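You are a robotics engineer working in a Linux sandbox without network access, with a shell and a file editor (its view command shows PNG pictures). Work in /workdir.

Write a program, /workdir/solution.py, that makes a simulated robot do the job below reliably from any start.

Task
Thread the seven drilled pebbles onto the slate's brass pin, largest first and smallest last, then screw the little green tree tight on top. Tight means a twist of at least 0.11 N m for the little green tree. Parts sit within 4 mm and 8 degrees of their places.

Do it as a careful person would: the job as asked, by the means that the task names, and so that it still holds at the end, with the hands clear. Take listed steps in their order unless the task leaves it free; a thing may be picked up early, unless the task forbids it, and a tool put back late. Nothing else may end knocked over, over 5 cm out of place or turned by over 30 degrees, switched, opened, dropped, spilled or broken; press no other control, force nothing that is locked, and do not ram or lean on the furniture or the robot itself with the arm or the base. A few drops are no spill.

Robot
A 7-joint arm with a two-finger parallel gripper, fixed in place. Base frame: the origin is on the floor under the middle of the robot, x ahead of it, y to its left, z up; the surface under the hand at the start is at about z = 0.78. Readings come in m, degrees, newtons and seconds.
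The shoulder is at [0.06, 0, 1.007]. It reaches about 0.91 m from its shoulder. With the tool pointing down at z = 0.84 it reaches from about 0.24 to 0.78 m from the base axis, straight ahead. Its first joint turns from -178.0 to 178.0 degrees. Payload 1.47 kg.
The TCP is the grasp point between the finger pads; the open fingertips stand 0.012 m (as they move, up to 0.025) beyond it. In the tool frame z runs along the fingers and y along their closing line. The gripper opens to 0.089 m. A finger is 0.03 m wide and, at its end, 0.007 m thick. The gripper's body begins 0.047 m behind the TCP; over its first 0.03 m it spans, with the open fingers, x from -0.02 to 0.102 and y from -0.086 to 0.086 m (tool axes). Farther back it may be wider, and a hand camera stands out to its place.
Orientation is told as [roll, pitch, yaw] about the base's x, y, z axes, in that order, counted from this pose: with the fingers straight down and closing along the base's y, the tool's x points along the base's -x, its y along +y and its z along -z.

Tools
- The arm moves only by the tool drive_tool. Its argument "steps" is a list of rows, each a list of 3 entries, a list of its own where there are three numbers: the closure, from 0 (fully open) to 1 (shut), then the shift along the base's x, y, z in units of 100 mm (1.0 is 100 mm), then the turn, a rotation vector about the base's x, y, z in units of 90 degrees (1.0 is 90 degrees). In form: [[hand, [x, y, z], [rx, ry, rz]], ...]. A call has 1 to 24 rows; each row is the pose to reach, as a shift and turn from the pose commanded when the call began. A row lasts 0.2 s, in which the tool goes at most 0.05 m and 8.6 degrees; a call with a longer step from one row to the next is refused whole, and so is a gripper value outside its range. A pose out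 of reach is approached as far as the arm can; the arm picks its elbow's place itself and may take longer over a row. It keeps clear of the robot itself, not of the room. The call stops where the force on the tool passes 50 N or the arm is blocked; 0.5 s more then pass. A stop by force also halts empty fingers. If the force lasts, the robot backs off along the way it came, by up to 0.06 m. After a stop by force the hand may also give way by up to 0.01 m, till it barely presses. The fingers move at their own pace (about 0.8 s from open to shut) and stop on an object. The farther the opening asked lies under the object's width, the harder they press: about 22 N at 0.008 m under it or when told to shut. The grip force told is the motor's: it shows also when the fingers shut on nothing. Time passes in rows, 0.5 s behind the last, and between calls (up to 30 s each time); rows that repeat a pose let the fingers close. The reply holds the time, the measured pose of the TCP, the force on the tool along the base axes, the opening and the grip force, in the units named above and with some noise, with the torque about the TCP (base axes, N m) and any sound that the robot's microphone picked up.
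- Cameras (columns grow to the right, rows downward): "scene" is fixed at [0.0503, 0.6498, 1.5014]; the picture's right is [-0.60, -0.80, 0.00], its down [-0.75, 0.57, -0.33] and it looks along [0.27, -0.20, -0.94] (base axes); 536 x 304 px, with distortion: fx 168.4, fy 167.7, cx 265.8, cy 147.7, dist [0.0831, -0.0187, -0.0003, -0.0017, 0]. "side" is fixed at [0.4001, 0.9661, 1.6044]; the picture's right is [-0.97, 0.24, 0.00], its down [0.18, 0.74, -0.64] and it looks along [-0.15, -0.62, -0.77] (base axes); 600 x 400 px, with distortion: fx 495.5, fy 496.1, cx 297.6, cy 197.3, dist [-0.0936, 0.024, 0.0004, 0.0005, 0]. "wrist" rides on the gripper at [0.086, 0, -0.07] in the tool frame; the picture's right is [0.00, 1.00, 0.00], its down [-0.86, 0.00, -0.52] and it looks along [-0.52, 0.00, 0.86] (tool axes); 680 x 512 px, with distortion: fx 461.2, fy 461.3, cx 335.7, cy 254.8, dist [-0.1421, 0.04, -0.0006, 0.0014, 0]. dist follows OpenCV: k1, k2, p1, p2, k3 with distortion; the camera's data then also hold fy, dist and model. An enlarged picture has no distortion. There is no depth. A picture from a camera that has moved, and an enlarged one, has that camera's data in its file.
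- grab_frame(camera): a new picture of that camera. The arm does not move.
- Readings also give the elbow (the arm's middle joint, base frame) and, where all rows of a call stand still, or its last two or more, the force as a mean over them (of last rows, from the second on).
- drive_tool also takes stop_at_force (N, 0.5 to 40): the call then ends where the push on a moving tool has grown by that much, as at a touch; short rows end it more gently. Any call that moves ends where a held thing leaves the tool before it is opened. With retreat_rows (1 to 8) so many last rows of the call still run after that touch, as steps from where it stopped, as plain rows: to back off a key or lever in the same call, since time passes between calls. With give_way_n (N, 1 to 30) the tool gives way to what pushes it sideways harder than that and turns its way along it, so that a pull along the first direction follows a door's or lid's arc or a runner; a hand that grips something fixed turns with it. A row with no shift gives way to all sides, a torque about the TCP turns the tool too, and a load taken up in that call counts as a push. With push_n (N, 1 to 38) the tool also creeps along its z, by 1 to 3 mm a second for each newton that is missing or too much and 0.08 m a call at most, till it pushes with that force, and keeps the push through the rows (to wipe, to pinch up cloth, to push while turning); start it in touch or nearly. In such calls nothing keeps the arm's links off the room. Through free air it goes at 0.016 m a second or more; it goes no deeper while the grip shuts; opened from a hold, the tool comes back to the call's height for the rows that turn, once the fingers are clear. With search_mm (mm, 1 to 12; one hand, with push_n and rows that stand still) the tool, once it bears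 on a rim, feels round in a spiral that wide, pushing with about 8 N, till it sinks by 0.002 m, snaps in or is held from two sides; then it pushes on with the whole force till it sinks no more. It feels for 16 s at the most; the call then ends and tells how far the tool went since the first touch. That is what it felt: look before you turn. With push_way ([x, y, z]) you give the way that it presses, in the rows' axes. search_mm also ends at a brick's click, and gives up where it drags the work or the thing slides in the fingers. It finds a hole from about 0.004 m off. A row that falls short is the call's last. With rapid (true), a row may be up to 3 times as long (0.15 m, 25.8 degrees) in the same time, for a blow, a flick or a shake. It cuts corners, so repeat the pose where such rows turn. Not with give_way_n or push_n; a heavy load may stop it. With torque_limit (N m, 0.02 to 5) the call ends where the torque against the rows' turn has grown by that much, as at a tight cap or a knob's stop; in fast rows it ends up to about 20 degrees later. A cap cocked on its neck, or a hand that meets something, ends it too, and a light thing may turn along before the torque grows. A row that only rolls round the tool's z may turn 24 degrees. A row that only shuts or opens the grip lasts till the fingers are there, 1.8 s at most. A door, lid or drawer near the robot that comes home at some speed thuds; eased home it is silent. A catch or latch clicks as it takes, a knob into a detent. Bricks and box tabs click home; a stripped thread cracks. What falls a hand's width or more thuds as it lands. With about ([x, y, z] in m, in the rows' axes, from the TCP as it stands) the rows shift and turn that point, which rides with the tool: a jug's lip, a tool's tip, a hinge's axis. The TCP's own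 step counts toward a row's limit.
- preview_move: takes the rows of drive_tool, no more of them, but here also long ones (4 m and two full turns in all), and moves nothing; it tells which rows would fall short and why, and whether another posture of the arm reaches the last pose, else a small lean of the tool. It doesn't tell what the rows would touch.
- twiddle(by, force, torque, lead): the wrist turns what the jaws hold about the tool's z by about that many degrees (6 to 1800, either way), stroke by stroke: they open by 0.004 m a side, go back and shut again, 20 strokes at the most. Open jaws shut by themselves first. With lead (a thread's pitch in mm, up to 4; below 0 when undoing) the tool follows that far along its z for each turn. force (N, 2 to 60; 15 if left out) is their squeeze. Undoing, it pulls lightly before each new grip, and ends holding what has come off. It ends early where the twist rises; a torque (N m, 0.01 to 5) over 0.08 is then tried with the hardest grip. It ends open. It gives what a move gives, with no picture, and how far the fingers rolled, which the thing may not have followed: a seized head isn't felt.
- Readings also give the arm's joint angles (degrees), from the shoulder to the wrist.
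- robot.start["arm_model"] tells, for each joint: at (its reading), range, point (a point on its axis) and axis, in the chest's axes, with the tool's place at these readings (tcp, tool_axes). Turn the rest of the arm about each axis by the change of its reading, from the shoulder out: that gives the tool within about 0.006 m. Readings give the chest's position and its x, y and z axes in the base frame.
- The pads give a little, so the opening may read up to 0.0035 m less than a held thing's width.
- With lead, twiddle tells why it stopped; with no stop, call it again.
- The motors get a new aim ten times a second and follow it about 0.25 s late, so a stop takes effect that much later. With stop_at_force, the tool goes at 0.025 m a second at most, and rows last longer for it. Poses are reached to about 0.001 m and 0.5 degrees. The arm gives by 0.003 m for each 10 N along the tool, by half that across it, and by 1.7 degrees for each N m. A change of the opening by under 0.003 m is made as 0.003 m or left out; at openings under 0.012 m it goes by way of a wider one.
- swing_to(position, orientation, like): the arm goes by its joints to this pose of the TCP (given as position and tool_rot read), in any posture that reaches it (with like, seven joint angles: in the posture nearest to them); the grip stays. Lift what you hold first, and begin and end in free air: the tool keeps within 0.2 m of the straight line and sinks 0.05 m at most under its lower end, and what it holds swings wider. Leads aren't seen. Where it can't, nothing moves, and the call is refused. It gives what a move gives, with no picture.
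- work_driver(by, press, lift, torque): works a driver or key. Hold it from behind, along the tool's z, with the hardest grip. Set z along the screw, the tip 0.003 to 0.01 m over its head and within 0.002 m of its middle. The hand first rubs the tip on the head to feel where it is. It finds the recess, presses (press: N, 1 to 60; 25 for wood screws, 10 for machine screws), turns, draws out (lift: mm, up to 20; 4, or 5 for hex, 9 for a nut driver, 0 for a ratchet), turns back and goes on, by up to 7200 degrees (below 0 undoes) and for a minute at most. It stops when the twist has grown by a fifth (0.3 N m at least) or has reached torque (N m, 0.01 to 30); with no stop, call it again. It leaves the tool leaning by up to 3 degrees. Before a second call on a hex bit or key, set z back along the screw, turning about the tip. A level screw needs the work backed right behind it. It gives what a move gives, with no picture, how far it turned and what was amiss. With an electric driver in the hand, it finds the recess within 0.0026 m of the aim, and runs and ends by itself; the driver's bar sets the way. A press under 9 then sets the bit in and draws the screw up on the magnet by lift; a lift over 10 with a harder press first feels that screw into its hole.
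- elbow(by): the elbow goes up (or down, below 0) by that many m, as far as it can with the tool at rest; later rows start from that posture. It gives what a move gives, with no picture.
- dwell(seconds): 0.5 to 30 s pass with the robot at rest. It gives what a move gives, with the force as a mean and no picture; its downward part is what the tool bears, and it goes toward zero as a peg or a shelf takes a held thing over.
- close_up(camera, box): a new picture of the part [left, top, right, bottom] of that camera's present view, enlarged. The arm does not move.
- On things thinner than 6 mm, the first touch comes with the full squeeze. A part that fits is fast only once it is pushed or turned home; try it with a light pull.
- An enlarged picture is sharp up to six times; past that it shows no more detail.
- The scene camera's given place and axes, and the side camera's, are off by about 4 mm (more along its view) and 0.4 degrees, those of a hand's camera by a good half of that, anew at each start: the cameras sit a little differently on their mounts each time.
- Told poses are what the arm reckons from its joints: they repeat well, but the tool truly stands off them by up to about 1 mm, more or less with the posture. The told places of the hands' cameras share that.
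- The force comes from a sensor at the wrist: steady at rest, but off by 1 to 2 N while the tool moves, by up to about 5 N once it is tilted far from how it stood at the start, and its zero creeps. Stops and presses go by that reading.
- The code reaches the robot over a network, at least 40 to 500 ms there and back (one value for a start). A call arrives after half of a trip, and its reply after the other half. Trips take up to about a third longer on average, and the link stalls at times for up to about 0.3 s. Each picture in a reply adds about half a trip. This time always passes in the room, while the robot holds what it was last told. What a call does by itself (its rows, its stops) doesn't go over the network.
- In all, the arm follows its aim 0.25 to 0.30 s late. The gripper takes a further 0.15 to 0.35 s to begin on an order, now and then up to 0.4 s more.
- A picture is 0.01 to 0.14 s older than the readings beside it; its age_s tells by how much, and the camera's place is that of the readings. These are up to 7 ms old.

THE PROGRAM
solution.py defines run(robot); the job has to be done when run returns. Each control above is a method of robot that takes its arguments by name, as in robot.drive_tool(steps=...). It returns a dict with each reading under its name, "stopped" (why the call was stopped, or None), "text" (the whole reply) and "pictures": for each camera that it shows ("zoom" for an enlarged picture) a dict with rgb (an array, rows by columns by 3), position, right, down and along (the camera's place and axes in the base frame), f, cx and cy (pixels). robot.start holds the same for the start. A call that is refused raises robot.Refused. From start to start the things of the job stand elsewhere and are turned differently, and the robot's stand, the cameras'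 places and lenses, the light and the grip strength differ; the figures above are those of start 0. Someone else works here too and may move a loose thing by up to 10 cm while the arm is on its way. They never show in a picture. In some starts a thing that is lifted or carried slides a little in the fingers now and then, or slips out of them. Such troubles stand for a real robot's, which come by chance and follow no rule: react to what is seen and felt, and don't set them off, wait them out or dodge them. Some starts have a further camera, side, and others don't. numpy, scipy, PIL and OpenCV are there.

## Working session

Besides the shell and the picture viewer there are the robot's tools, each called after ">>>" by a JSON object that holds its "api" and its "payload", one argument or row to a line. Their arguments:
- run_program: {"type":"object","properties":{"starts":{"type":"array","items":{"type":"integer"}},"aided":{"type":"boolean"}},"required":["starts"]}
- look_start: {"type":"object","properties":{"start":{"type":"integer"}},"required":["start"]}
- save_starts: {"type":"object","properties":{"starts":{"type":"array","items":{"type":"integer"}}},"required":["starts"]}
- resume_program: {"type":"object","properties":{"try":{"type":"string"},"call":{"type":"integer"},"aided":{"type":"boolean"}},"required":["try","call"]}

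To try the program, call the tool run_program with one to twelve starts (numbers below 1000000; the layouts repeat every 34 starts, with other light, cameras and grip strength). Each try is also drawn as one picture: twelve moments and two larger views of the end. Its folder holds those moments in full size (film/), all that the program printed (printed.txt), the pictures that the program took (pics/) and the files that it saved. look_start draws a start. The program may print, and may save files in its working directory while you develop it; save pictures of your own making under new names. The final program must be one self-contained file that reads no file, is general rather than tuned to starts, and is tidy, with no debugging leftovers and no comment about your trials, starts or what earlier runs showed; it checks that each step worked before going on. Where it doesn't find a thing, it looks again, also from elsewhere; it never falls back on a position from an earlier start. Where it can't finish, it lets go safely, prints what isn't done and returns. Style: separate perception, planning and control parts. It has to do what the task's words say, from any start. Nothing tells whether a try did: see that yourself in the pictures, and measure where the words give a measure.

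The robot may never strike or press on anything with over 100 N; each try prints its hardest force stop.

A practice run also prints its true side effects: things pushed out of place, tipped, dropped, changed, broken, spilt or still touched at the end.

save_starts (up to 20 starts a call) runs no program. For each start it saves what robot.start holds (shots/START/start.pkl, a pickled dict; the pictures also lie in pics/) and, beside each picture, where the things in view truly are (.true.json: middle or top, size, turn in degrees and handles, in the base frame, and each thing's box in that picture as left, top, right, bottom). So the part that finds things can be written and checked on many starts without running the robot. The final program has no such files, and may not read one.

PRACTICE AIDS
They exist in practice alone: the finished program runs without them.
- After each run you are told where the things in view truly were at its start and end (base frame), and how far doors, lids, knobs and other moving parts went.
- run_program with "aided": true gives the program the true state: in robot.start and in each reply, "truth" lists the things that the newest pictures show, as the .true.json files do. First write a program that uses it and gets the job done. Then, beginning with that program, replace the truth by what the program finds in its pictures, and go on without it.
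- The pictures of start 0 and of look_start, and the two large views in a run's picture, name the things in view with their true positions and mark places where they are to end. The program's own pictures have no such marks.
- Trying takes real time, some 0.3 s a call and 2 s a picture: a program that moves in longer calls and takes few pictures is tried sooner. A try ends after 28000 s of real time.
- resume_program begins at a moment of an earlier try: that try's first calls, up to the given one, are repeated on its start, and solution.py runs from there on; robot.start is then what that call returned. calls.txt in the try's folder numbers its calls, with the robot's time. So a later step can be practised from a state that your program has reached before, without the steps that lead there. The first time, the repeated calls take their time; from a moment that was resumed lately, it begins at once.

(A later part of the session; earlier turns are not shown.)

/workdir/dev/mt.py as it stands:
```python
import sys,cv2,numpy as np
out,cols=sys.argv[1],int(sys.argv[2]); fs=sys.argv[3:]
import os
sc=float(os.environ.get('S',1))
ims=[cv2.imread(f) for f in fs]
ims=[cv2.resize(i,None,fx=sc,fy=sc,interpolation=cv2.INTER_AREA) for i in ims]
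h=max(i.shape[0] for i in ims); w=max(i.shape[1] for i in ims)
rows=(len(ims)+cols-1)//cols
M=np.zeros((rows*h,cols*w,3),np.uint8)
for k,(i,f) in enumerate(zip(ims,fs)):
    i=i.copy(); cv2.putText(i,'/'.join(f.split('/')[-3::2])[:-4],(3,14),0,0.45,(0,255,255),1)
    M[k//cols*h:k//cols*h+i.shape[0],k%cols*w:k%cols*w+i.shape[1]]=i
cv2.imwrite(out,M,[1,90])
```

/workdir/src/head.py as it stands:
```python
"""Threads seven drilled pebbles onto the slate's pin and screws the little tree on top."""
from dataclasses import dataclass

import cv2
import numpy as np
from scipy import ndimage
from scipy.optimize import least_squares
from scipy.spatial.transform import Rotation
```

>>> {"api": "run_program", "payload": {
  "starts": [0,3],
  "aided": true
}}

```text
start 0: the program ran to its end; ended at 85 s after 57 calls; force stops 0; side effects: none; picture: runs/017_start0/film.png
truly, at the start (base frame, m): slate cairn base middle [0.343, 0.536, 0.857], turned -32.0 degrees; grey drilled pebble middle [0.439, 0.32, 0.789], turned 143.0 degrees; red drilled pebble middle [0.204, 0.445, 0.789], turned -32.0 degrees; white drilled pebble middle [0.05, 0.635, 0.789], turned 159.0 degrees; green drilled pebble middle [0.482, 0.444, 0.788], turned -79.0 degrees; black drilled pebble middle [0.562, 0.309, 0.788], turned 27.0 degrees; yellow drilled pebble middle [0.176, 0.53, 0.788], turned 52.0 degrees; blue drilled pebble middle [0.176, 0.623, 0.788], turned -94.0 degrees; little green tree middle [0.335, 0.29, 0.799], turned 116.0 degrees; tree pendant in its resin mould middle [0.672, 0.396, 0.786], turned -45.0 degrees; pliers middle [0.663, 0.498, 0.788], turned 45.0 degrees
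truly, at the end (base frame, m): slate cairn base middle [0.343, 0.536, 0.857], turned -32.0 degrees; grey drilled pebble middle [0.439, 0.32, 0.789], turned 143.0 degrees; red drilled pebble middle [0.204, 0.445, 0.789], turned -32.0 degrees; white drilled pebble middle [0.05, 0.635, 0.789], turned 159.0 degrees; green drilled pebble middle [0.482, 0.444, 0.788], turned -79.0 degrees; black drilled pebble middle [0.562, 0.309, 0.788], turned 27.0 degrees; yellow drilled pebble middle [0.176, 0.53, 0.788], turned 52.0 degrees; blue drilled pebble middle [0.176, 0.623, 0.788], turned -94.0 degrees; little green tree middle [0.335, 0.29, 0.799], turned 116.0 degrees; coiler crank middle [0.419, 0.649, 0.899], turned to 0.0 degrees (shut 0.0, open 360.0)
truly, parts that move: bead scale tare button slides from 0 (shut) to 2 (open) mm: -0 at the start, -0 to -0 on the way, -0 at the end; coiler crank turns from 0 (shut) to 360 (open) degrees: 0 at the start, 0 to 0 on the way, 0 at the end; coiler reel turns from 0 (shut) to 360 (open) degrees: 0 at the start, 0 to 0 on the way, 0 at the end; turntable switch slides from 0 (shut) to 16 (open) mm: 0 at the start, 0 to 0 on the way, 0 at the end; start key of the curing cabinet slides from 0 (shut) to 2 (open) mm: -0 at the start, -0 to -0 on the way, -0 at the end; curing cabinet door turns from 0 (shut) to 100 (open) degrees: 0 at the start, 0 to 0 on the way, 0 at the end
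03, 0.0, -0.02] op 0.0887 0.2 q [44.8, 13.3, -13.2, 102.9, 59.3, 59.4, -98.8] 
line t 59.1 [0.483, 0.4416, 0.8759] [-0.2, 48.9, -79.1] F [-0.2, -0.5, 0.1] M [0.01, -0.03, -0.03] op 0.0887 0.1 q [44.0, 25.9, -11.0, 108.7, 73.4, 51.2, -118.6] 
line t 60.6 [0.483, 0.4408, 1.0301] [-0.2, 48.8, -79.1] F [-0.2, 0.0, 0.2] M [-0.03, -0.03, -0.01] op 0.0887 0.0 q [44.1, 13.2, -12.3, 102.9, 58.8, 59.0, -98.4] 
like [ 45.  20. -11. 138.   8. -26.   1.]
swing t 64.0 [0.5597, 0.3075, 1.0303] [0.1, 48.9, -152.8] F [-0.2, -0.3, 0.3] M [0.01, 0.01, 0.02] op 0.0887 0.1 q [20.2, -2.0, 8.2, 131.6, -28.5, 1.8, 29.5] 
line t 65.8 [0.5593, 0.3073, 0.8756] [0.0, 49.0, -152.9] F [0.0, -0.2, 0.3] M [0.0, 0.03, 0.02] op 0.0887 0.1 q [9.4, 18.7, 18.7, 117.9, -140.3, 6.2, 136.1] 
line t 67.6 [0.5588, 0.3071, 1.0293] [0.2, 48.8, -152.7] F [-0.7, -0.1, -0.1] M [0.0, -0.07, -0.02] op 0.0887 0.0 q [20.9, -2.0, 7.4, 131.8, -28.8, 1.7, 29.7] 
like [101.  21.  -2. 132.  74. -35. -35.]
swing t 71.3 [0.1743, 0.5277, 1.0305] [-0.1, 49.1, -127.9] F [0.1, -0.1, 0.5] M [-0.03, 0.04, 0.02] op 0.0887 0.2 q [69.4, 9.4, 31.0, 110.5, 115.2, -42.6, -90.4] 
line t 72.9 [0.1746, 0.5265, 0.8759] [-0.2, 48.9, -128.1] F [-0.3, -0.1, 0.0] M [0.0, -0.03, -0.02] op 0.0887 0.0 q [75.0, 23.6, 25.9, 130.5, 73.3, -43.3, -40.7] 
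line t 74.5 [0.1744, 0.5273, 1.0293] [-0.2, 49.0, -127.9] F [-0.3, -0.3, 0.0] M [0.02, -0.03, 0.0] op 0.0887 0.0 q [69.1, 9.4, 31.3, 110.7, 115.2, -42.5, -90.3] 
like [ 71.  26.   2. 127. -25. -22.  14.]
swing t 77.3 [0.1761, 0.6198, 1.0302] [-0.3, 49.0, -94.2] F [0.0, -0.2, 0.5] M [-0.03, 0.0, 0.01] op 0.0887 0.0 q [43.6, 7.0, 37.9, 123.1, 17.6, 2.8, -23.8] 
line t 79.0 [0.1763, 0.6196, 0.8754] [-0.3, 49.0, -94.3] F [-0.4, -0.2, 0.5] M [-0.05, -0.04, -0.04] op 0.0887 0.1 q [50.9, 28.0, 31.7, 127.8, 12.2, -21.3, -26.2] 
line t 80.7 [0.1761, 0.6197, 1.0306] [-0.3, 49.0, -94.2] F [-0.5, -0.1, 0.5] M [-0.05, -0.04, -0.04] op 0.0887 0.0 q [41.3, 7.2, 40.1, 123.2, 16.0, 2.7, -22.5] 
like [ 46. -47.  -0. 157.   0.  38.  -0.]
swing t 82.6 [0.3089, 0.2621, 1.0252] [-0.2, 31.0, -133.7] F [-0.2, -0.1, 0.2] M [-0.01, -0.02, -0.01] op 0.0887 0.0 q [45.7, -47.0, 0.6, 157.6, 1.1, 38.5, -0.7] 
line t 83.8 [0.3094, 0.262, 0.9599] [0.0, 30.9, -133.6] F [-0.1, -0.1, 0.2] M [0.0, 0.01, 0.01] op 0.0887 0.1 q [45.7, -42.1, 0.9, 166.0, 1.4, 25.2, -1.0] 
line t 85.0 [0.3095, 0.2626, 1.0297] [0.0, 30.9, -133.6] F [-0.2, -0.1, -0.1] M [0.02, -0.03, -0.01] op 0.0887 0.1 q [45.3, -47.0, 1.1, 156.7, 1.4, 39.4, -1.0]

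start 3: the program ran to its end; ended at 103 s after 61 calls; force stops 0; side effects: none; picture: runs/017_start3/film.png
truly, at the start (base frame, m): slate cairn base middle [0.492, 0.556, 0.857], turned -69.0 degrees; grey drilled pebble middle [0.443, 0.374, 0.789], turned -101.0 degrees; red drilled pebble middle [0.359, 0.442, 0.789], turned -126.0 degrees; white drilled pebble middle [0.145, 0.745, 0.789], turned 98.0 degrees; green drilled pebble middle [0.607, 0.469, 0.788], turned -157.0 degrees; black drilled pebble middle [0.292, 0.483, 0.788], turned 28.0 degrees; yellow drilled pebble middle [0.305, 0.618, 0.788], turned -34.0 degrees; blue drilled pebble middle [0.235, 0.565, 0.788], turned 72.0 degrees; little green tree middle [0.584, 0.286, 0.799], turned 40.0 degrees
truly, at the end (base frame, m): slate cairn base middle [0.492, 0.556, 0.857], turned -69.0 degrees; grey drilled pebble middle [0.443, 0.374, 0.789], turned -101.0 degrees; red drilled pebble middle [0.359, 0.442, 0.789], turned -126.0 degrees; white drilled pebble middle [0.145, 0.745, 0.789], turned 98.0 degrees; green drilled pebble middle [0.607, 0.469, 0.788], turned -157.0 degrees; black drilled pebble middle [0.292, 0.483, 0.788], turned 28.0 degrees; yellow drilled pebble middle [0.305, 0.618, 0.788], turned -34.0 degrees; blue drilled pebble middle [0.235, 0.565, 0.788], turned 72.0 degrees; little green tree middle [0.584, 0.286, 0.799], turned 40.0 degrees; tree pendant in its resin mould middle [0.742, 0.467, 0.786], turned -45.0 degrees; pliers middle [0.734, 0.568, 0.788], turned 45.0 degrees; lacy copper tree middle [0.948, 0.327, 0.846], turned -45.0 degrees; half-twisted copper tree middle [0.823, 0.534, 0.845], turned -45.0 degrees
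truly, parts that move: coiler crank turns from 0 (shut) to 360 (open) degrees: 0 at the start, 0 to 0 on the way, 0 at the end; bead scale tare button slides from 0 (shut) to 2 (open) mm: -0 at the start, -0 to -0 on the way, -0 at the end; coiler reel turns from 0 (shut) to 360 (open) degrees: 0 at the start, 0 to 0 on the way, 0 at the end; curing cabinet door turns from 0 (shut) to 100 (open) degrees: 0 at the start, 0 to 0 on the way, 0 at the end; turntable switch slides from 0 (shut) to 16 (open) mm: 0 at the start, 0 to 0 on the way, 0 at the end
.11, -0.04, -0.09] op 0.0888 0.0 q [23.3, 52.3, 7.0, 42.8, 43.6, 83.0, -90.5] 
line t 71.4 [0.6071, 0.4673, 0.8757] [0.0, 49.0, -66.9] F [-0.9, -0.8, -0.5] M [0.12, -0.08, -0.14] op 0.0888 0.1 q [22.5, 56.1, 9.0, 59.5, 45.4, 68.2, -104.8] 
line t 73.5 [0.6072, 0.4677, 1.0277] [-0.2, 48.8, -67.1] F [0.1, 0.2, -1.4] M [0.09, 0.05, 0.0] op 0.0888 0.1 q [22.1, 52.3, 10.0, 43.4, 41.1, 82.2, -89.9] 
like [ 74.   9.  -3. 132. -92.  31. 124.]
swing t 78.9 [0.2899, 0.4817, 1.0303] [0.0, 49.0, -151.9] F [0.0, -0.6, 0.1] M [0.06, 0.01, 0.05] op 0.0888 0.0 q [70.9, -8.3, 1.9, 129.8, -62.0, 36.7, 89.6] 
line t 80.8 [0.2895, 0.4817, 0.8761] [0.1, 49.1, -151.9] F [-0.1, -0.6, 0.1] M [0.05, -0.01, 0.04] op 0.0888 0.1 q [68.0, 8.8, 3.4, 132.5, -92.3, 31.7, 124.0] 
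line t 82.8 [0.2895, 0.482, 1.0305] [0.1, 49.0, -151.9] F [0.0, -0.6, -0.1] M [0.06, -0.02, 0.04] op 0.0888 0.1 q [67.3, -8.4, 5.3, 129.8, -61.3, 36.3, 89.1] 
like [ 86.  32.  -8. 113.  55. -18. -34.]
swing t 85.8 [0.3041, 0.6165, 1.0308] [-0.5, 49.1, -124.4] F [-0.3, -0.6, 0.0] M [0.05, -0.03, 0.01] op 0.0888 0.0 q [127.1, 22.7, -59.6, 114.3, 26.6, 7.0, -2.8] 
line t 87.7 [0.3037, 0.6159, 0.8763] [0.3, 49.0, -123.8] F [-0.3, -0.5, -0.1] M [0.06, -0.04, 0.01] op 0.0888 0.1 q [95.5, 32.4, -21.7, 118.2, 29.9, -15.9, -6.5] 
line t 89.8 [0.3035, 0.616, 1.0301] [0.3, 48.9, -123.8] F [-0.4, -0.6, -0.2] M [0.09, -0.05, 0.01] op 0.0888 0.0 q [128.0, 23.1, -60.6, 114.3, 26.7, 7.4, -3.0] 
like [ 75.  19.  -2. 137.   1. -26.   0.]
swing t 92.0 [0.2345, 0.563, 1.0296] [0.3, 48.9, -108.0] F [-0.6, -0.7, -0.6] M [0.12, -0.08, -0.05] op 0.0888 0.0 q [84.9, -1.6, -13.6, 132.4, -11.6, 0.3, 10.9] 
line t 93.8 [0.2344, 0.5629, 0.8767] [0.1, 49.0, -108.0] F [-0.5, -0.6, -0.5] M [0.12, -0.07, -0.04] op 0.0888 0.1 q [87.9, 20.3, -18.0, 137.1, -10.6, -26.2, 13.6] 
line t 96.1 [0.234, 0.5626, 1.0309] [0.1, 49.1, -108.1] F [-0.1, -0.6, 0.1] M [0.07, -0.03, 0.0] op 0.0888 0.1 q [89.0, -1.8, -17.6, 132.6, -11.6, 0.1, 10.8] 
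like [ 29.  -4.  -0. 124.   0.  29.  -0.]
swing t 99.0 [0.5516, 0.2701, 1.0254] [-0.1, 31.0, -151.4] F [-0.3, -0.1, -0.2] M [0.03, -0.06, -0.01] op 0.0888 0.0 q [33.7, -3.7, -4.9, 123.9, -0.7, 28.8, 0.6] 
line t 101.2 [0.552, 0.2682, 0.9602] [-0.1, 31.1, -151.4] F [-0.5, -0.5, -0.1] M [0.08, -0.08, 0.01] op 0.0888 0.0 q [33.3, 1.2, -4.7, 129.8, 0.5, 17.9, -0.5] 
line t 102.9 [0.5517, 0.2681, 1.03] [-0.1, 31.0, -151.3] F [-0.2, 0.0, -0.1] M [0.01, -0.06, -0.01] op 0.0888 0.0 q [32.9, -4.1, -4.3, 123.5, -0.4, 29.6, 0.2]
```

```bash
cd /workdir; ls runs/017_start0 runs/017_start0/pics | head -80; S=0.7 python3 dev/mt.py dev/a.jpg 4 $(ls runs/017_start0/pics/*.png | grep -v 000_)
```

```text
runs/017_start0:
calls.txt
data.pkl
film
film.png
pics
printed.txt
solution.py

runs/017_start0/pics:
000_scene.json
000_scene.png
000_side.json
000_side.png
000_wrist.json
000_wrist.png
002_wrist.json
002_wrist.png
005_wrist.json
005_wrist.png
007_wrist.json
007_wrist.png
009_wrist.json
009_wrist.png
012_wrist.json
012_wrist.png
014_wrist.json
014_wrist.png
016_zoom.json
016_zoom.png
017_wrist.json
017_wrist.png
020_zoom.json
020_zoom.png
022_zoom.json
022_zoom.png
024_zoom.json
024_zoom.png
027_zoom.json
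027_zoom.png
029_zoom.json
029_zoom.png
033_zoom.json
033_zoom.png
038_zoom.json
038_zoom.png
043_zoom.json
043_zoom.png
048_zoom.json
048_zoom.png
053_zoom.json
053_zoom.png
058_zoom.json
058_zoom.png
063_zoom.json
063_zoom.png
068_zoom.json
068_zoom.png
```

View /workdir/dev/a.jpg

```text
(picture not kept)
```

```bash
cd /workdir; cat > dev/quiet.py <<'E'

_log=open('log.txt','w')
import builtins
def print(*a,**k): builtins.print(*a,file=_log,flush=True)
E
cat src/head.py dev/quiet.py src/a_geometry.py src/b_camera.py dev/arm0.py dev/collect1.py > solution.py
```

```text
(no output)
```

>>> {"api": "run_program", "payload": {
  "starts": [2,5,6,8,11,13,19,22,24,29,31,33],
  "aided": true
}}

```text
start 2: the program ran to its end; ended at 102 s after 57 calls; force stops 0; side effects: none; picture: runs/018_start2/film.png
truly, at the start (base frame, m): slate cairn base middle [0.284, 0.457, 0.857], turned -163.0 degrees; grey drilled pebble middle [0.342, 0.24, 0.789], turned 52.0 degrees; red drilled pebble middle [0.209, 0.619, 0.789], turned 94.0 degrees; white drilled pebble middle [0.124, 0.53, 0.789], turned 51.0 degrees; green drilled pebble middle [0.529, 0.309, 0.788], turned 169.0 degrees; black drilled pebble middle [0.475, 0.429, 0.788], turned -7.0 degrees; yellow drilled pebble middle [0.437, 0.364, 0.788], turned 29.0 degrees; blue drilled pebble middle [0.154, 0.395, 0.788], turned -30.0 degrees; little green tree middle [0.25, 0.285, 0.799], turned 178.0 degrees; coiler crank middle [0.384, 0.613, 0.899], turned to 0.0 degrees (shut 0.0, open 360.0); coiler reel middle [0.373, 0.727, 0.82], turned to 0.0 degrees (shut 0.0, open 360.0)
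truly, at the end (base frame, m): slate cairn base middle [0.269, 0.449, 0.857], turned -166.0 degrees; grey drilled pebble middle [0.342, 0.24, 0.789], turned 52.0 degrees; red drilled pebble middle [0.209, 0.619, 0.789], turned 94.0 degrees; white drilled pebble middle [0.124, 0.53, 0.789], turned 51.0 degrees; green drilled pebble middle [0.529, 0.309, 0.788], turned 169.0 degrees; black drilled pebble middle [0.475, 0.429, 0.788], turned -7.0 degrees; yellow drilled pebble middle [0.437, 0.364, 0.788], turned 29.0 degrees; blue drilled pebble middle [0.154, 0.395, 0.788], turned -30.0 degrees; little green tree middle [0.25, 0.285, 0.799], turned 178.0 degrees; coiler crank middle [0.384, 0.613, 0.899], turned to 0.0 degrees (shut 0.0, open 360.0)
truly, parts that move: coiler crank turns from 0 (shut) to 360 (open) degrees: 0 at the start, 0 to 0 on the way, 0 at the end; coiler reel turns from 0 (shut) to 360 (open) degrees: 0 at the start, 0 to 0 on the way, 0 at the end; start key of the curing cabinet slides from 0 (shut) to 2 (open) mm: -0 at the start, -0 to -0 on the way, -0 at the end; curing cabinet door turns from 0 (shut) to 100 (open) degrees: 0 at the start, 0 to 0 on the way, 0 at the end; curing time switch slides from 0 (shut) to 16 (open) mm: 0 at the start, 0 to 0 on the way, 0 at the end; bead scale tare button slides from 0 (shut) to 2 (open) mm: -0 at the start, -0 to -0 on the way, -0 at the end; turntable switch slides from 0 (shut) to 16 (open) mm: 0 at the start, 0 to 0 on the way, 0 at the end

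start 5: the program ran to its end; ended at 87 s after 57 calls; force stops 0; side effects: none; picture: runs/018_start5/film.png
truly, at the start (base frame, m): slate cairn base middle [0.528, 0.413, 0.857], turned -44.0 degrees; grey drilled pebble middle [0.569, 0.216, 0.789], turned 162.0 degrees; red drilled pebble middle [0.395, 0.617, 0.789], turned -39.0 degrees; white drilled pebble middle [0.237, 0.526, 0.789], turned -27.0 degrees; green drilled pebble middle [0.702, 0.349, 0.788], turned 146.0 degrees; black drilled pebble middle [0.768, 0.222, 0.788], turned -68.0 degrees; yellow drilled pebble middle [0.345, 0.454, 0.788], turned -32.0 degrees; blue drilled pebble middle [0.332, 0.586, 0.788], turned 144.0 degrees; little green tree middle [0.489, 0.298, 0.799], turned -66.0 degrees
truly, at the end (base frame, m): slate cairn base middle [0.515, 0.411, 0.857], turned -47.0 degrees; grey drilled pebble middle [0.569, 0.216, 0.789], turned 162.0 degrees; red drilled pebble middle [0.395, 0.617, 0.789], turned -39.0 degrees; white drilled pebble middle [0.237, 0.526, 0.789], turned -27.0 degrees; green drilled pebble middle [0.702, 0.349, 0.788], turned 146.0 degrees; black drilled pebble middle [0.768, 0.222, 0.788], turned -68.0 degrees; yellow drilled pebble middle [0.345, 0.454, 0.788], turned -32.0 degrees; blue drilled pebble middle [0.332, 0.586, 0.788], turned 144.0 degrees; little green tree middle [0.489, 0.298, 0.799], turned -66.0 degrees; coiler crank middle [0.596, 0.613, 0.899], turned to 0.0 degrees (shut 0.0, open 360.0)
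truly, parts that move: coiler crank turns from 0 (shut) to 360 (open) degrees: 0 at the start, 0 to 0 on the way, 0 at the end; coiler reel turns from 0 (shut) to 360 (open) degrees: 0 at the start, 0 to 0 on the way, 0 at the end; turntable switch slides from 0 (shut) to 16 (open) mm: 0 at the start, 0 to 0 on the way, 0 at the end; start key of the curing cabinet slides from 0 (shut) to 2 (open) mm: -0 at the start, -0 to -0 on the way, -0 at the end; curing cabinet door turns from 0 (shut) to 100 (open) degrees: 0 at the start, 0 to 0 on the way, 0 at the end; bead scale tare button slides from 0 (shut) to 2 (open) mm: -0 at the start, -0 to -0 on the way, -0 at the end

start 6: the program ran to its end; ended at 88 s after 53 calls; force stops 0; side effects: none; picture: runs/018_start6/film.png
truly, at the start (base frame, m): slate cairn base middle [0.467, 0.531, 0.857], turned -63.0 degrees; grey drilled pebble middle [0.51, 0.288, 0.789], turned 133.0 degrees; red drilled pebble middle [0.353, 0.621, 0.789], turned -57.0 degrees; white drilled pebble middle [0.328, 0.784, 0.789], turned -150.0 degrees; green drilled pebble middle [0.56, 0.393, 0.788], turned -158.0 degrees; black drilled pebble middle [0.669, 0.431, 0.788], turned -55.0 degrees; yellow drilled pebble middle [0.264, 0.498, 0.788], turned -72.0 degrees; blue drilled pebble middle [0.23, 0.591, 0.788], turned 171.0 degrees; little green tree middle [0.4, 0.414, 0.799], turned 118.0 degrees
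truly, at the end (base frame, m): slate cairn base middle [0.466, 0.531, 0.857], turned -64.0 degrees; grey drilled pebble middle [0.51, 0.288, 0.789], turned 133.0 degrees; red drilled pebble middle [0.353, 0.621, 0.789], turned -57.0 degrees; white drilled pebble middle [0.328, 0.784, 0.789], turned -150.0 degrees; green drilled pebble middle [0.56, 0.393, 0.788], turned -158.0 degrees; black drilled pebble middle [0.669, 0.431, 0.788], turned -55.0 degrees; yellow drilled pebble middle [0.264, 0.498, 0.788], turned -72.0 degrees; blue drilled pebble middle [0.23, 0.591, 0.788], turned 171.0 degrees; little green tree middle [0.4, 0.414, 0.799], turned 118.0 degrees; coiler crank middle [0.525, 0.684, 0.899], turned to 0.0 degrees (shut 0.0, open 360.0)
truly, parts that move: coiler crank turns from 0 (shut) to 360 (open) degrees: 0 at the start, 0 to 0 on the way, 0 at the end; coiler reel turns from 0 (shut) to 360 (open) degrees: 0 at the start, 0 to 0 on the way, 0 at the end; turntable switch slides from 0 (shut) to 16 (open) mm: 0 at the start, 0 to 0 on the way, 0 at the end; bead scale tare button slides from 0 (shut) to 2 (open) mm: -0 at the start, -0 to -0 on the way, -0 at the end

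start 8: the program ran to its end; ended at 98 s after 57 calls; force stops 0; side effects: none; picture: runs/018_start8/film.png
truly, at the start (base frame, m): slate cairn base middle [0.436, 0.574, 0.857], turned -59.0 degrees; grey drilled pebble middle [0.323, 0.452, 0.789], turned 21.0 degrees; red drilled pebble middle [0.164, 0.695, 0.789], turned -146.0 degrees; white drilled pebble middle [0.312, 0.735, 0.789], turned 176.0 degrees; green drilled pebble middle [0.57, 0.479, 0.788], turned -149.0 degrees; black drilled pebble middle [0.421, 0.39, 0.788], turned 121.0 degrees; yellow drilled pebble middle [0.247, 0.552, 0.788], turned 96.0 degrees; blue drilled pebble middle [0.229, 0.624, 0.788], turned -36.0 degrees; little green tree middle [0.495, 0.277, 0.799], turned -82.0 degrees
truly, at the end (base frame, m): slate cairn base middle [0.435, 0.573, 0.857], turned -61.0 degrees; grey drilled pebble middle [0.323, 0.452, 0.789], turned 21.0 degrees; red drilled pebble middle [0.164, 0.695, 0.789], turned -146.0 degrees; white drilled pebble middle [0.312, 0.735, 0.789], turned 176.0 degrees; green drilled pebble middle [0.57, 0.479, 0.788], turned -149.0 degrees; black drilled pebble middle [0.421, 0.39, 0.788], turned 121.0 degrees; yellow drilled pebble middle [0.247, 0.552, 0.788], turned 96.0 degrees; blue drilled pebble middle [0.229, 0.624, 0.788], turned -36.0 degrees; little green tree middle [0.495, 0.277, 0.799], turned -82.0 degrees; tree pendant in its resin mould middle [0.742, 0.467, 0.786], turned -45.0 degrees
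truly, parts that move: coiler crank turns from 0 (shut) to 360 (open) degrees: 0 at the start, 0 to 0 on the way, 0 at the end; bead scale tare button slides from 0 (shut) to 2 (open) mm: -0 at the start, -0 to -0 on the way, -0 at the end; coiler reel turns from 0 (shut) to 360 (open) degrees: 0 at the start, 0 to 0 on the way, 0 at the end; turntable switch slides from 0 (shut) to 16 (open) mm: 0 at the start, 0 to 0 on the way, 0 at the end; curing cabinet door turns from 0 (shut) to 100 (open) degrees: 0 at the start, 0 to 0 on the way, 0 at the end; start key of the curing cabinet slides from 0 (shut) to 2 (open) mm: -0 at the start, -0 to -0 on the way, -0 at the end

start 11: the program crashed; ended at 54 s after 38 calls; force stops 0; side effects: none; picture: runs/018_start11/film.png
truly, at the start (base frame, m): slate cairn base middle [0.381, 0.365, 0.857], turned 128.0 degrees; grey drilled pebble middle [0.476, 0.497, 0.789], turned -159.0 degrees; red drilled pebble middle [0.106, 0.61, 0.789], turned 77.0 degrees; white drilled pebble middle [0.197, 0.5, 0.789], turned -65.0 degrees; green drilled pebble middle [0.598, 0.151, 0.788], turned -67.0 degrees; black drilled pebble middle [0.596, 0.312, 0.788], turned 81.0 degrees; yellow drilled pebble middle [0.258, 0.566, 0.788], turned 150.0 degrees; blue drilled pebble middle [0.364, 0.506, 0.788], turned 75.0 degrees; little green tree middle [0.44, 0.181, 0.799], turned 156.0 degrees; coiler crank middle [0.49, 0.578, 0.899], turned to 0.0 degrees (shut 0.0, open 360.0)
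truly, at the end (base frame, m): slate cairn base middle [0.381, 0.365, 0.857], turned 128.0 degrees; grey drilled pebble middle [0.476, 0.497, 0.789], turned -159.0 degrees; red drilled pebble middle [0.106, 0.61, 0.789], turned 77.0 degrees; white drilled pebble middle [0.197, 0.5, 0.789], turned -65.0 degrees; green drilled pebble middle [0.598, 0.151, 0.788], turned -67.0 degrees; black drilled pebble middle [0.596, 0.312, 0.788], turned 81.0 degrees; yellow drilled pebble middle [0.258, 0.566, 0.788], turned 150.0 degrees; blue drilled pebble middle [0.364, 0.506, 0.788], turned 75.0 degrees; little green tree middle [0.44, 0.181, 0.799], turned 156.0 degrees; dusting brush middle [0.229, 0.838, 0.788], turned -45.0 degrees; turquoise sapling set in fresh resin middle [0.367, 0.818, 0.83], turned -45.0 degrees; coiler crank middle [0.49, 0.578, 0.899], turned to 0.0 degrees (shut 0.0, open 360.0); coiler reel middle [0.479, 0.691, 0.82], turned to 0.0 degrees (shut 0.0, open 360.0)
truly, parts that move: coiler crank turns from 0 (shut) to 360 (open) degrees: 0 at the start, 0 to 0 on the way, 0 at the end; coiler reel turns from 0 (shut) to 360 (open) degrees: 0 at the start, 0 to 0 on the way, 0 at the end; turntable switch slides from 0 (shut) to 16 (open) mm: 0 at the start, 0 to 0 on the way, 0 at the end; turntable plate turns from 0 (shut) to 360 (open) degrees: 0 at the start, 0 to 0 on the way, 0 at the end; curing cabinet door turns from 0 (shut) to 100 (open) degrees: 0 at the start, 0 to 0 on the way, 0 at the end; bead scale tare button slides from 0 (shut) to 2 (open) mm: -0 at the start, -0 to -0 on the way, -0 at the end
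Traceback (most recent call last):
  File "solution.py", line 269, in run
    a.swing(at_height(P,1.03),az,49,q); a.line(P); keep('pebble',a.look(c,0.06),name=k); a.line(at_height(P,1.03),hold=0)
    ~~~~~~~^^^^^^^^^^^^^^^^^^^^^^^^^^^
  File "solution.py", line 200, in swing
    self.note(self.robot.swing_to(position=[float(v) for v in tcp], orientation=[float(v) for v in tool_rot_of(axes)], like=[float(v) for v in like]),'swing')
              ~~~~~~~~~~~~~~~~~~~^^^^^^^^^^^^^^^^^^^^^^^^^^^^^^^^^^^^^^^^^^^^^^^^^^^^^^^^^^^^^^^^^^^^^^^^^^^^^^^^^^^^^^^^^^^^^^^^^^^^^^^^^^^^^^^^^^^^
Refused: it found no way there; nothing moved

start 13: the program ran to its end; ended at 79 s after 57 calls; force stops 0; side effects: none; picture: runs/018_start13/film.png
truly, at the start (base frame, m): slate cairn base middle [0.377, 0.348, 0.857], turned -46.0 degrees; grey drilled pebble middle [0.223, 0.344, 0.789], turned -35.0 degrees; red drilled pebble middle [0.228, 0.479, 0.789], turned -40.0 degrees; white drilled pebble middle [0.063, 0.54, 0.789], turned 44.0 degrees; green drilled pebble middle [0.49, 0.149, 0.788], turned 19.0 degrees; black drilled pebble middle [0.496, 0.425, 0.788], turned -28.0 degrees; yellow drilled pebble middle [0.165, 0.633, 0.788], turned -36.0 degrees; blue drilled pebble middle [0.321, 0.525, 0.788], turned -176.0 degrees; little green tree middle [0.127, 0.443, 0.799], turned 16.0 degrees; coiler crank middle [0.454, 0.543, 0.899], turned to 0.0 degrees (shut 0.0, open 360.0); coiler reel middle [0.443, 0.656, 0.82], turned to 0.0 degrees (shut 0.0, open 360.0)
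truly, at the end (base frame, m): slate cairn base middle [0.377, 0.348, 0.857], turned -46.0 degrees; grey drilled pebble middle [0.223, 0.344, 0.789], turned -35.0 degrees; red drilled pebble middle [0.228, 0.479, 0.789], turned -40.0 degrees; white drilled pebble middle [0.063, 0.54, 0.789], turned 44.0 degrees; green drilled pebble middle [0.49, 0.149, 0.788], turned 19.0 degrees; black drilled pebble middle [0.496, 0.425, 0.788], turned -28.0 degrees; yellow drilled pebble middle [0.165, 0.633, 0.788], turned -36.0 degrees; blue drilled pebble middle [0.321, 0.525, 0.788], turned -176.0 degrees; little green tree middle [0.127, 0.443, 0.799], turned 16.0 degrees; coiler crank middle [0.454, 0.543, 0.899], turned to 0.0 degrees (shut 0.0, open 360.0)
truly, parts that move: coiler crank turns from 0 (shut) to 360 (open) degrees: 0 at the start, 0 to 0 on the way, 0 at the end; coiler reel turns from 0 (shut) to 360 (open) degrees: 0 at the start, 0 to 0 on the way, 0 at the end; bead scale tare button slides from 0 (shut) to 2 (open) mm: -0 at the start, -0 to -0 on the way, -0 at the end; turntable switch slides from 0 (shut) to 16 (open) mm: 0 at the start, 0 to 0 on the way, 0 at the end; curing cabinet door turns from 0 (shut) to 100 (open) degrees: 0 at the start, 0 to 0 on the way, 0 at the end

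start 19: the program crashed; ended at 61 s after 38 calls; force stops 0; side effects: none; picture: runs/018_start19/film.png
truly, at the start (base frame, m): slate cairn base middle [0.13, 0.514, 0.857], turned -16.0 degrees; grey drilled pebble middle [0.344, 0.225, 0.789], turned -9.0 degrees; red drilled pebble middle [0.284, 0.385, 0.789], turned 100.0 degrees; white drilled pebble middle [0.017, 0.609, 0.789], turned -8.0 degrees; green drilled pebble middle [0.476, 0.294, 0.788], turned -134.0 degrees; black drilled pebble middle [0.45, 0.412, 0.788], turned -130.0 degrees; yellow drilled pebble middle [0.156, 0.689, 0.788], turned 88.0 degrees; blue drilled pebble middle [0.297, 0.559, 0.788], turned -154.0 degrees; little green tree middle [0.234, 0.297, 0.799], turned -51.0 degrees
truly, at the end (base frame, m): slate cairn base middle [0.067, 0.507, 0.857], turned -14.0 degrees; grey drilled pebble middle [0.344, 0.225, 0.789], turned -9.0 degrees; red drilled pebble middle [0.284, 0.385, 0.789], turned 100.0 degrees; white drilled pebble middle [0.017, 0.609, 0.789], turned -8.0 degrees; green drilled pebble middle [0.476, 0.294, 0.788], turned -134.0 degrees; black drilled pebble middle [0.45, 0.412, 0.788], turned -130.0 degrees; yellow drilled pebble middle [0.156, 0.689, 0.788], turned 88.0 degrees; blue drilled pebble middle [0.297, 0.559, 0.788], turned -154.0 degrees; little green tree middle [0.234, 0.297, 0.799], turned -51.0 degrees; coiler crank middle [0.384, 0.613, 0.899], turned to 0.0 degrees (shut 0.0, open 360.0); bead dish middle [0.53, 0.601, 0.806], turned -45.0 degrees; coiler reel middle [0.373, 0.727, 0.82], turned to 0.0 degrees (shut 0.0, open 360.0); pliers middle [0.628, 0.462, 0.788], turned 45.0 degrees; tree pendant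 in its resin mould middle [0.636, 0.361, 0.786], turned -45.0 degrees
truly, parts that move: coiler crank turns from 0 (shut) to 360 (open) degrees: 0 at the start, 0 to 0 on the way, 0 at the end; coiler reel turns from 0 (shut) to 360 (open) degrees: 0 at the start, 0 to 0 on the way, 0 at the end; turntable switch slides from 0 (shut) to 16 (open) mm: 0 at the start, 0 to 0 on the way, 0 at the end; curing cabinet door turns from 0 (shut) to 100 (open) degrees: 0 at the start, 0 to 0 on the way, 0 at the end; bead scale tare button slides from 0 (shut) to 2 (open) mm: -0 at the start, -0 to -0 on the way, -0 at the end
Traceback (most recent call last):
  File "solution.py", line 269, in run
    a.swing(at_height(P,1.03),az,49,q); a.line(P); keep('pebble',a.look(c,0.06),name=k); a.line(at_height(P,1.03),hold=0)
    ~~~~~~~^^^^^^^^^^^^^^^^^^^^^^^^^^^
  File "solution.py", line 200, in swing
    self.note(self.robot.swing_to(position=[float(v) for v in tcp], orientation=[float(v) for v in tool_rot_of(axes)], like=[float(v) for v in like]),'swing')
              ~~~~~~~~~~~~~~~~~~~^^^^^^^^^^^^^^^^^^^^^^^^^^^^^^^^^^^^^^^^^^^^^^^^^^^^^^^^^^^^^^^^^^^^^^^^^^^^^^^^^^^^^^^^^^^^^^^^^^^^^^^^^^^^^^^^^^^^
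Refused: it found no way there; nothing moved

start 22: the program ran to its end; ended at 86 s after 57 calls; force stops 0; side effects: none; picture: runs/018_start22/film.png
truly, at the start (base frame, m): slate cairn base middle [0.403, 0.401, 0.857], turned -139.0 degrees; grey drilled pebble middle [0.462, 0.139, 0.789], turned -128.0 degrees; red drilled pebble middle [0.088, 0.541, 0.789], turned 20.0 degrees; white drilled pebble middle [0.247, 0.485, 0.789], turned 101.0 degrees; green drilled pebble middle [0.406, 0.226, 0.788], turned 28.0 degrees; black drilled pebble middle [0.505, 0.324, 0.788], turned 154.0 degrees; yellow drilled pebble middle [0.341, 0.513, 0.788], turned -84.0 degrees; blue drilled pebble middle [0.16, 0.449, 0.788], turned -179.0 degrees; little green tree middle [0.236, 0.363, 0.799], turned 85.0 degrees; coiler crank middle [0.454, 0.543, 0.899], turned to 0.0 degrees (shut 0.0, open 360.0)
truly, at the end (base frame, m): slate cairn base middle [0.403, 0.401, 0.857], turned -139.0 degrees; grey drilled pebble middle [0.462, 0.139, 0.789], turned -128.0 degrees; red drilled pebble middle [0.088, 0.541, 0.789], turned 20.0 degrees; white drilled pebble middle [0.247, 0.485, 0.789], turned 101.0 degrees; green drilled pebble middle [0.406, 0.226, 0.788], turned 28.0 degrees; black drilled pebble middle [0.505, 0.324, 0.788], turned 154.0 degrees; yellow drilled pebble middle [0.341, 0.513, 0.788], turned -84.0 degrees; blue drilled pebble middle [0.16, 0.449, 0.788], turned -179.0 degrees; little green tree middle [0.236, 0.363, 0.799], turned 85.0 degrees; coiler crank middle [0.454, 0.543, 0.899], turned to 0.0 degrees (shut 0.0, open 360.0); coiler reel middle [0.443, 0.656, 0.82], turned to 0.0 degrees (shut 0.0, open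 360.0)
truly, parts that move: coiler crank turns from 0 (shut) to 360 (open) degrees: 0 at the start, 0 to 0 on the way, 0 at the end; curing time switch slides from 0 (shut) to 16 (open) mm: 0 at the start, 0 to 0 on the way, 0 at the end; curing cabinet door turns from 0 (shut) to 100 (open) degrees: 0 at the start, 0 to 0 on the way, 0 at the end; coiler reel turns from 0 (shut) to 360 (open) degrees: 0 at the start, 0 to 0 on the way, 0 at the end; turntable plate turns from 0 (shut) to 360 (open) degrees: 0 at the start, 0 to 0 on the way, 0 at the end; turntable switch slides from 0 (shut) to 16 (open) mm: 0 at the start, 0 to 0 on the way, 0 at the end; bead scale tare button slides from 0 (shut) to 2 (open) mm: -0 at the start, -0 to -0 on the way, -0 at the end

start 24: the program crashed; ended at 21 s after 22 calls; force stops 0; side effects: none; picture: runs/018_start24/film.png
truly, at the start (base frame, m): slate cairn base middle [0.416, 0.59, 0.857], turned 66.0 degrees; grey drilled pebble middle [0.557, 0.371, 0.789], turned 144.0 degrees; red drilled pebble middle [0.202, 0.732, 0.789], turned 0.0 degrees; white drilled pebble middle [0.133, 0.662, 0.789], turned 53.0 degrees; green drilled pebble middle [0.455, 0.245, 0.788], turned 20.0 degrees; black drilled pebble middle [0.364, 0.428, 0.788], turned 70.0 degrees; yellow drilled pebble middle [0.18, 0.555, 0.788], turned -29.0 degrees; blue drilled pebble middle [0.225, 0.644, 0.788], turned 47.0 degrees; little green tree middle [0.265, 0.473, 0.799], turned 21.0 degrees; coiler crank middle [0.49, 0.648, 0.899], turned to 0.0 degrees (shut 0.0, open 360.0)
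truly, at the end (base frame, m): slate cairn base middle [0.416, 0.59, 0.857], turned 66.0 degrees; grey drilled pebble middle [0.557, 0.371, 0.789], turned 144.0 degrees; red drilled pebble middle [0.202, 0.732, 0.789], turned 0.0 degrees; white drilled pebble middle [0.133, 0.662, 0.789], turned 53.0 degrees; green drilled pebble middle [0.455, 0.245, 0.788], turned 20.0 degrees; black drilled pebble middle [0.364, 0.428, 0.788], turned 70.0 degrees; yellow drilled pebble middle [0.18, 0.555, 0.788], turned -29.0 degrees; blue drilled pebble middle [0.225, 0.644, 0.788], turned 47.0 degrees; little green tree middle [0.265, 0.473, 0.799], turned 21.0 degrees; coiler crank middle [0.49, 0.648, 0.899], turned to 0.0 degrees (shut 0.0, open 360.0); coiler reel middle [0.479, 0.762, 0.82], turned to 0.0 degrees (shut 0.0, open 360.0); bead dish middle [0.636, 0.636, 0.806], turned -45.0 degrees; twisted copper offcut middle [0.589, 0.737, 0.781], turned -45.0 degrees; twisted brass offcut middle [0.628, 0.748, 0.781], turned -45.0 degrees; turntable switch middle [0.523, 0.832, 0.802], slid to 0.0 (shut 0.0, open 0.016); lid of the jar of blue glass beads middle [0.704, 0.767, 0.869], turned -45.0 degrees
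truly, parts that move: coiler crank turns from 0 (shut) to 360 (open) degrees: 0 at the start, 0 to 0 on the way, 0 at the end; coiler reel turns from 0 (shut) to 360 (open) degrees: 0 at the start, 0 to 0 on the way, 0 at the end; start key of the curing cabinet slides from 0 (shut) to 2 (open) mm: -0 at the start, -0 to -0 on the way, -0 at the end; curing cabinet door turns from 0 (shut) to 100 (open) degrees: 0 at the start, 0 to 0 on the way, 0 at the end; turntable switch slides from 0 (shut) to 16 (open) mm: 0 at the start, 0 to 0 on the way, 0 at the end
Traceback (most recent call last):
  File "solution.py", line 257, in run
    a.swing(P,rad+da,lean); keep('pin',a.look(pin,0.015))
    ~~~~~~~^^^^^^^^^^^^^^^
  File "solution.py", line 200, in swing
    self.note(self.robot.swing_to(position=[float(v) for v in tcp], orientation=[float(v) for v in tool_rot_of(axes)], like=[float(v) for v in like]),'swing')
              ~~~~~~~~~~~~~~~~~~~^^^^^^^^^^^^^^^^^^^^^^^^^^^^^^^^^^^^^^^^^^^^^^^^^^^^^^^^^^^^^^^^^^^^^^^^^^^^^^^^^^^^^^^^^^^^^^^^^^^^^^^^^^^^^^^^^^^^
Refused: it found no way there; nothing moved

start 29: the program ran to its end; ended at 87 s after 57 calls; force stops 0; side effects: none; picture: runs/018_start29/film.png
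truly, at the start (base frame, m): slate cairn base middle [0.299, 0.524, 0.857], turned -45.0 degrees; grey drilled pebble middle [0.337, 0.37, 0.789], turned -131.0 degrees; red drilled pebble middle [0.267, 0.691, 0.789], turned -22.0 degrees; white drilled pebble middle [0.12, 0.517, 0.789], turned 62.0 degrees; green drilled pebble middle [0.446, 0.358, 0.788], turned -45.0 degrees; black drilled pebble middle [0.441, 0.53, 0.788], turned 83.0 degrees; yellow drilled pebble middle [0.037, 0.733, 0.788], turned -133.0 degrees; blue drilled pebble middle [0.17, 0.646, 0.788], turned -75.0 degrees; little green tree middle [0.425, 0.254, 0.799], turned -161.0 degrees
truly, at the end (base frame, m): slate cairn base middle [0.299, 0.523, 0.857], turned -45.0 degrees; grey drilled pebble middle [0.337, 0.37, 0.789], turned -131.0 degrees; red drilled pebble middle [0.267, 0.691, 0.789], turned -22.0 degrees; white drilled pebble middle [0.12, 0.517, 0.789], turned 62.0 degrees; green drilled pebble middle [0.446, 0.358, 0.788], turned -45.0 degrees; black drilled pebble middle [0.441, 0.53, 0.788], turned 83.0 degrees; yellow drilled pebble middle [0.037, 0.733, 0.788], turned -133.0 degrees; blue drilled pebble middle [0.17, 0.646, 0.788], turned -75.0 degrees; little green tree middle [0.425, 0.254, 0.799], turned -161.0 degrees; tree pendant in its resin mould middle [0.636, 0.432, 0.786], turned -45.0 degrees; pliers middle [0.628, 0.533, 0.788], turned 45.0 degrees
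truly, parts that move: coiler crank turns from 0 (shut) to 360 (open) degrees: 0 at the start, 0 to 0 on the way, 0 at the end; coiler reel turns from 0 (shut) to 360 (open) degrees: 0 at the start, 0 to 0 on the way, 0 at the end; start key of the curing cabinet slides from 0 (shut) to 2 (open) mm: -0 at the start, -0 to -0 on the way, -0 at the end; turntable switch slides from 0 (shut) to 16 (open) mm: 0 at the start, 0 to 0 on the way, 0 at the end; bead scale tare button slides from 0 (shut) to 2 (open) mm: -0 at the start, -0 to -0 on the way, -0 at the end; curing cabinet door turns from 0 (shut) to 100 (open) degrees: 0 at the start, 0 to 0 on the way, 0 at the end

start 31: the program crashed; ended at 83 s after 50 calls; force stops 0; side effects: none; picture: runs/018_start31/film.png
truly, at the start (base frame, m): slate cairn base middle [0.407, 0.488, 0.857], turned 132.0 degrees; grey drilled pebble middle [0.374, 0.217, 0.789], turned 23.0 degrees; red drilled pebble middle [0.497, 0.398, 0.789], turned 37.0 degrees; white drilled pebble middle [0.221, 0.34, 0.789], turned -148.0 degrees; green drilled pebble middle [0.532, 0.236, 0.788], turned -145.0 degrees; black drilled pebble middle [0.46, 0.308, 0.788], turned -71.0 degrees; yellow drilled pebble middle [0.27, 0.402, 0.788], turned 110.0 degrees; blue drilled pebble middle [0.222, 0.579, 0.788], turned -26.0 degrees; little green tree middle [0.094, 0.563, 0.799], turned -157.0 degrees
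truly, at the end (base frame, m): slate cairn base middle [0.407, 0.488, 0.857], turned 132.0 degrees; grey drilled pebble middle [0.374, 0.217, 0.789], turned 23.0 degrees; red drilled pebble middle [0.497, 0.398, 0.789], turned 37.0 degrees; white drilled pebble middle [0.221, 0.34, 0.789], turned -148.0 degrees; green drilled pebble middle [0.532, 0.236, 0.788], turned -145.0 degrees; black drilled pebble middle [0.46, 0.308, 0.788], turned -71.0 degrees; yellow drilled pebble middle [0.27, 0.402, 0.788], turned 110.0 degrees; blue drilled pebble middle [0.222, 0.579, 0.788], turned -26.0 degrees; little green tree middle [0.094, 0.563, 0.799], turned -157.0 degrees; coiler crank middle [0.419, 0.578, 0.899], turned to 0.0 degrees (shut 0.0, open 360.0); tree pendant in its resin mould middle [0.672, 0.326, 0.786], turned -45.0 degrees; pliers middle [0.663, 0.427, 0.788], turned 45.0 degrees; bead dish middle [0.565, 0.566, 0.806], turned -45.0 degrees; half-twisted copper tree middle [0.753, 0.393, 0.845], turned -45.0 degrees; bead scale tare button middle [0.752, 0.498, 0.799], slid to -0.0 (shut 0.0, open 0.002); coiler reel middle [0.408, 0.691, 0.82], turned to 0.0 degrees (shut 0.0, open 360.0)
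truly, parts that move: coiler crank turns from 0 (shut) to 360 (open) degrees: 0 at the start, 0 to 0 on the way, 0 at the end; bead scale tare button slides from 0 (shut) to 2 (open) mm: -0 at the start, -0 to -0 on the way, -0 at the end; coiler reel turns from 0 (shut) to 360 (open) degrees: 0 at the start, 0 to 0 on the way, 0 at the end; turntable switch slides from 0 (shut) to 16 (open) mm: 0 at the start, 0 to 0 on the way, 0 at the end; curing cabinet door turns from 0 (shut) to 100 (open) degrees: 0 at the start, 0 to 0 on the way, 0 at the end
Traceback (most recent call last):
  File "solution.py", line 269, in run
    a.swing(at_height(P,1.03),az,49,q); a.line(P); keep('pebble',a.look(c,0.06),name=k); a.line(at_height(P,1.03),hold=0)
    ~~~~~~~^^^^^^^^^^^^^^^^^^^^^^^^^^^
  File "solution.py", line 200, in swing
    self.note(self.robot.swing_to(position=[float(v) for v in tcp], orientation=[float(v) for v in tool_rot_of(axes)], like=[float(v) for v in like]),'swing')
              ~~~~~~~~~~~~~~~~~~~^^^^^^^^^^^^^^^^^^^^^^^^^^^^^^^^^^^^^^^^^^^^^^^^^^^^^^^^^^^^^^^^^^^^^^^^^^^^^^^^^^^^^^^^^^^^^^^^^^^^^^^^^^^^^^^^^^^^
Refused: it found no way there; nothing moved

start 33: the program crashed; ended at 57 s after 34 calls; force stops 0; side effects: none; picture: runs/018_start33/film.png
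truly, at the start (base frame, m): slate cairn base middle [0.418, 0.584, 0.857], turned -52.0 degrees; grey drilled pebble middle [0.433, 0.386, 0.789], turned -56.0 degrees; red drilled pebble middle [0.307, 0.81, 0.789], turned 61.0 degrees; white drilled pebble middle [0.194, 0.695, 0.789], turned -24.0 degrees; green drilled pebble middle [0.553, 0.305, 0.788], turned 72.0 degrees; black drilled pebble middle [0.577, 0.419, 0.788], turned 92.0 degrees; yellow drilled pebble middle [0.263, 0.602, 0.788], turned 10.0 degrees; blue drilled pebble middle [0.118, 0.629, 0.788], turned -31.0 degrees; little green tree middle [0.279, 0.507, 0.799], turned 94.0 degrees; coiler crank middle [0.49, 0.719, 0.899], turned to 0.0 degrees (shut 0.0, open 360.0)
truly, at the end (base frame, m): slate cairn base middle [0.418, 0.584, 0.857], turned -52.0 degrees; grey drilled pebble middle [0.433, 0.386, 0.789], turned -56.0 degrees; red drilled pebble middle [0.307, 0.81, 0.789], turned 61.0 degrees; white drilled pebble middle [0.194, 0.695, 0.789], turned -24.0 degrees; green drilled pebble middle [0.553, 0.305, 0.788], turned 72.0 degrees; black drilled pebble middle [0.577, 0.419, 0.788], turned 92.0 degrees; yellow drilled pebble middle [0.263, 0.602, 0.788], turned 10.0 degrees; blue drilled pebble middle [0.118, 0.629, 0.788], turned -31.0 degrees; little green tree middle [0.279, 0.507, 0.799], turned 94.0 degrees; coiler crank middle [0.49, 0.719, 0.899], turned to 0.0 degrees (shut 0.0, open 360.0); coiler reel middle [0.479, 0.833, 0.82], turned to 0.0 degrees (shut 0.0, open 360.0); turquoise sapling set in fresh resin middle [0.367, 0.959, 0.83], turned -45.0 degrees; dusting brush middle [0.229, 0.979, 0.788], turned -45.0 degrees; turntable switch middle [0.523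, 0.902, 0.802], slid to 0.0 (shut 0.0, open 0.016); curing cabinet door middle [0.344, 1.104, 0.88], turned to 0.0 degrees (shut 0.0, open 100.0); twisted copper offcut middle [0.588, 0.808, 0.781], turned -45.0 degrees
truly, parts that move: coiler crank turns from 0 (shut) to 360 (open) degrees: 0 at the start, 0 to 0 on the way, 0 at the end; coiler reel turns from 0 (shut) to 360 (open) degrees: 0 at the start, 0 to 0 on the way, 0 at the end; turntable switch slides from 0 (shut) to 16 (open) mm: 0 at the start, 0 to 0 on the way, 0 at the end; curing cabinet door turns from 0 (shut) to 100 (open) degrees: 0 at the start, 0 to 0 on the way, 0 at the end
Traceback (most recent call last):
  File "solution.py", line 269, in run
    a.swing(at_height(P,1.03),az,49,q); a.line(P); keep('pebble',a.look(c,0.06),name=k); a.line(at_height(P,1.03),hold=0)
    ~~~~~~~^^^^^^^^^^^^^^^^^^^^^^^^^^^
  File "solution.py", line 200, in swing
    self.note(self.robot.swing_to(position=[float(v) for v in tcp], orientation=[float(v) for v in tool_rot_of(axes)], like=[float(v) for v in like]),'swing')
              ~~~~~~~~~~~~~~~~~~~^^^^^^^^^^^^^^^^^^^^^^^^^^^^^^^^^^^^^^^^^^^^^^^^^^^^^^^^^^^^^^^^^^^^^^^^^^^^^^^^^^^^^^^^^^^^^^^^^^^^^^^^^^^^^^^^^^^^
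Refused: it found no way there; nothing moved
```

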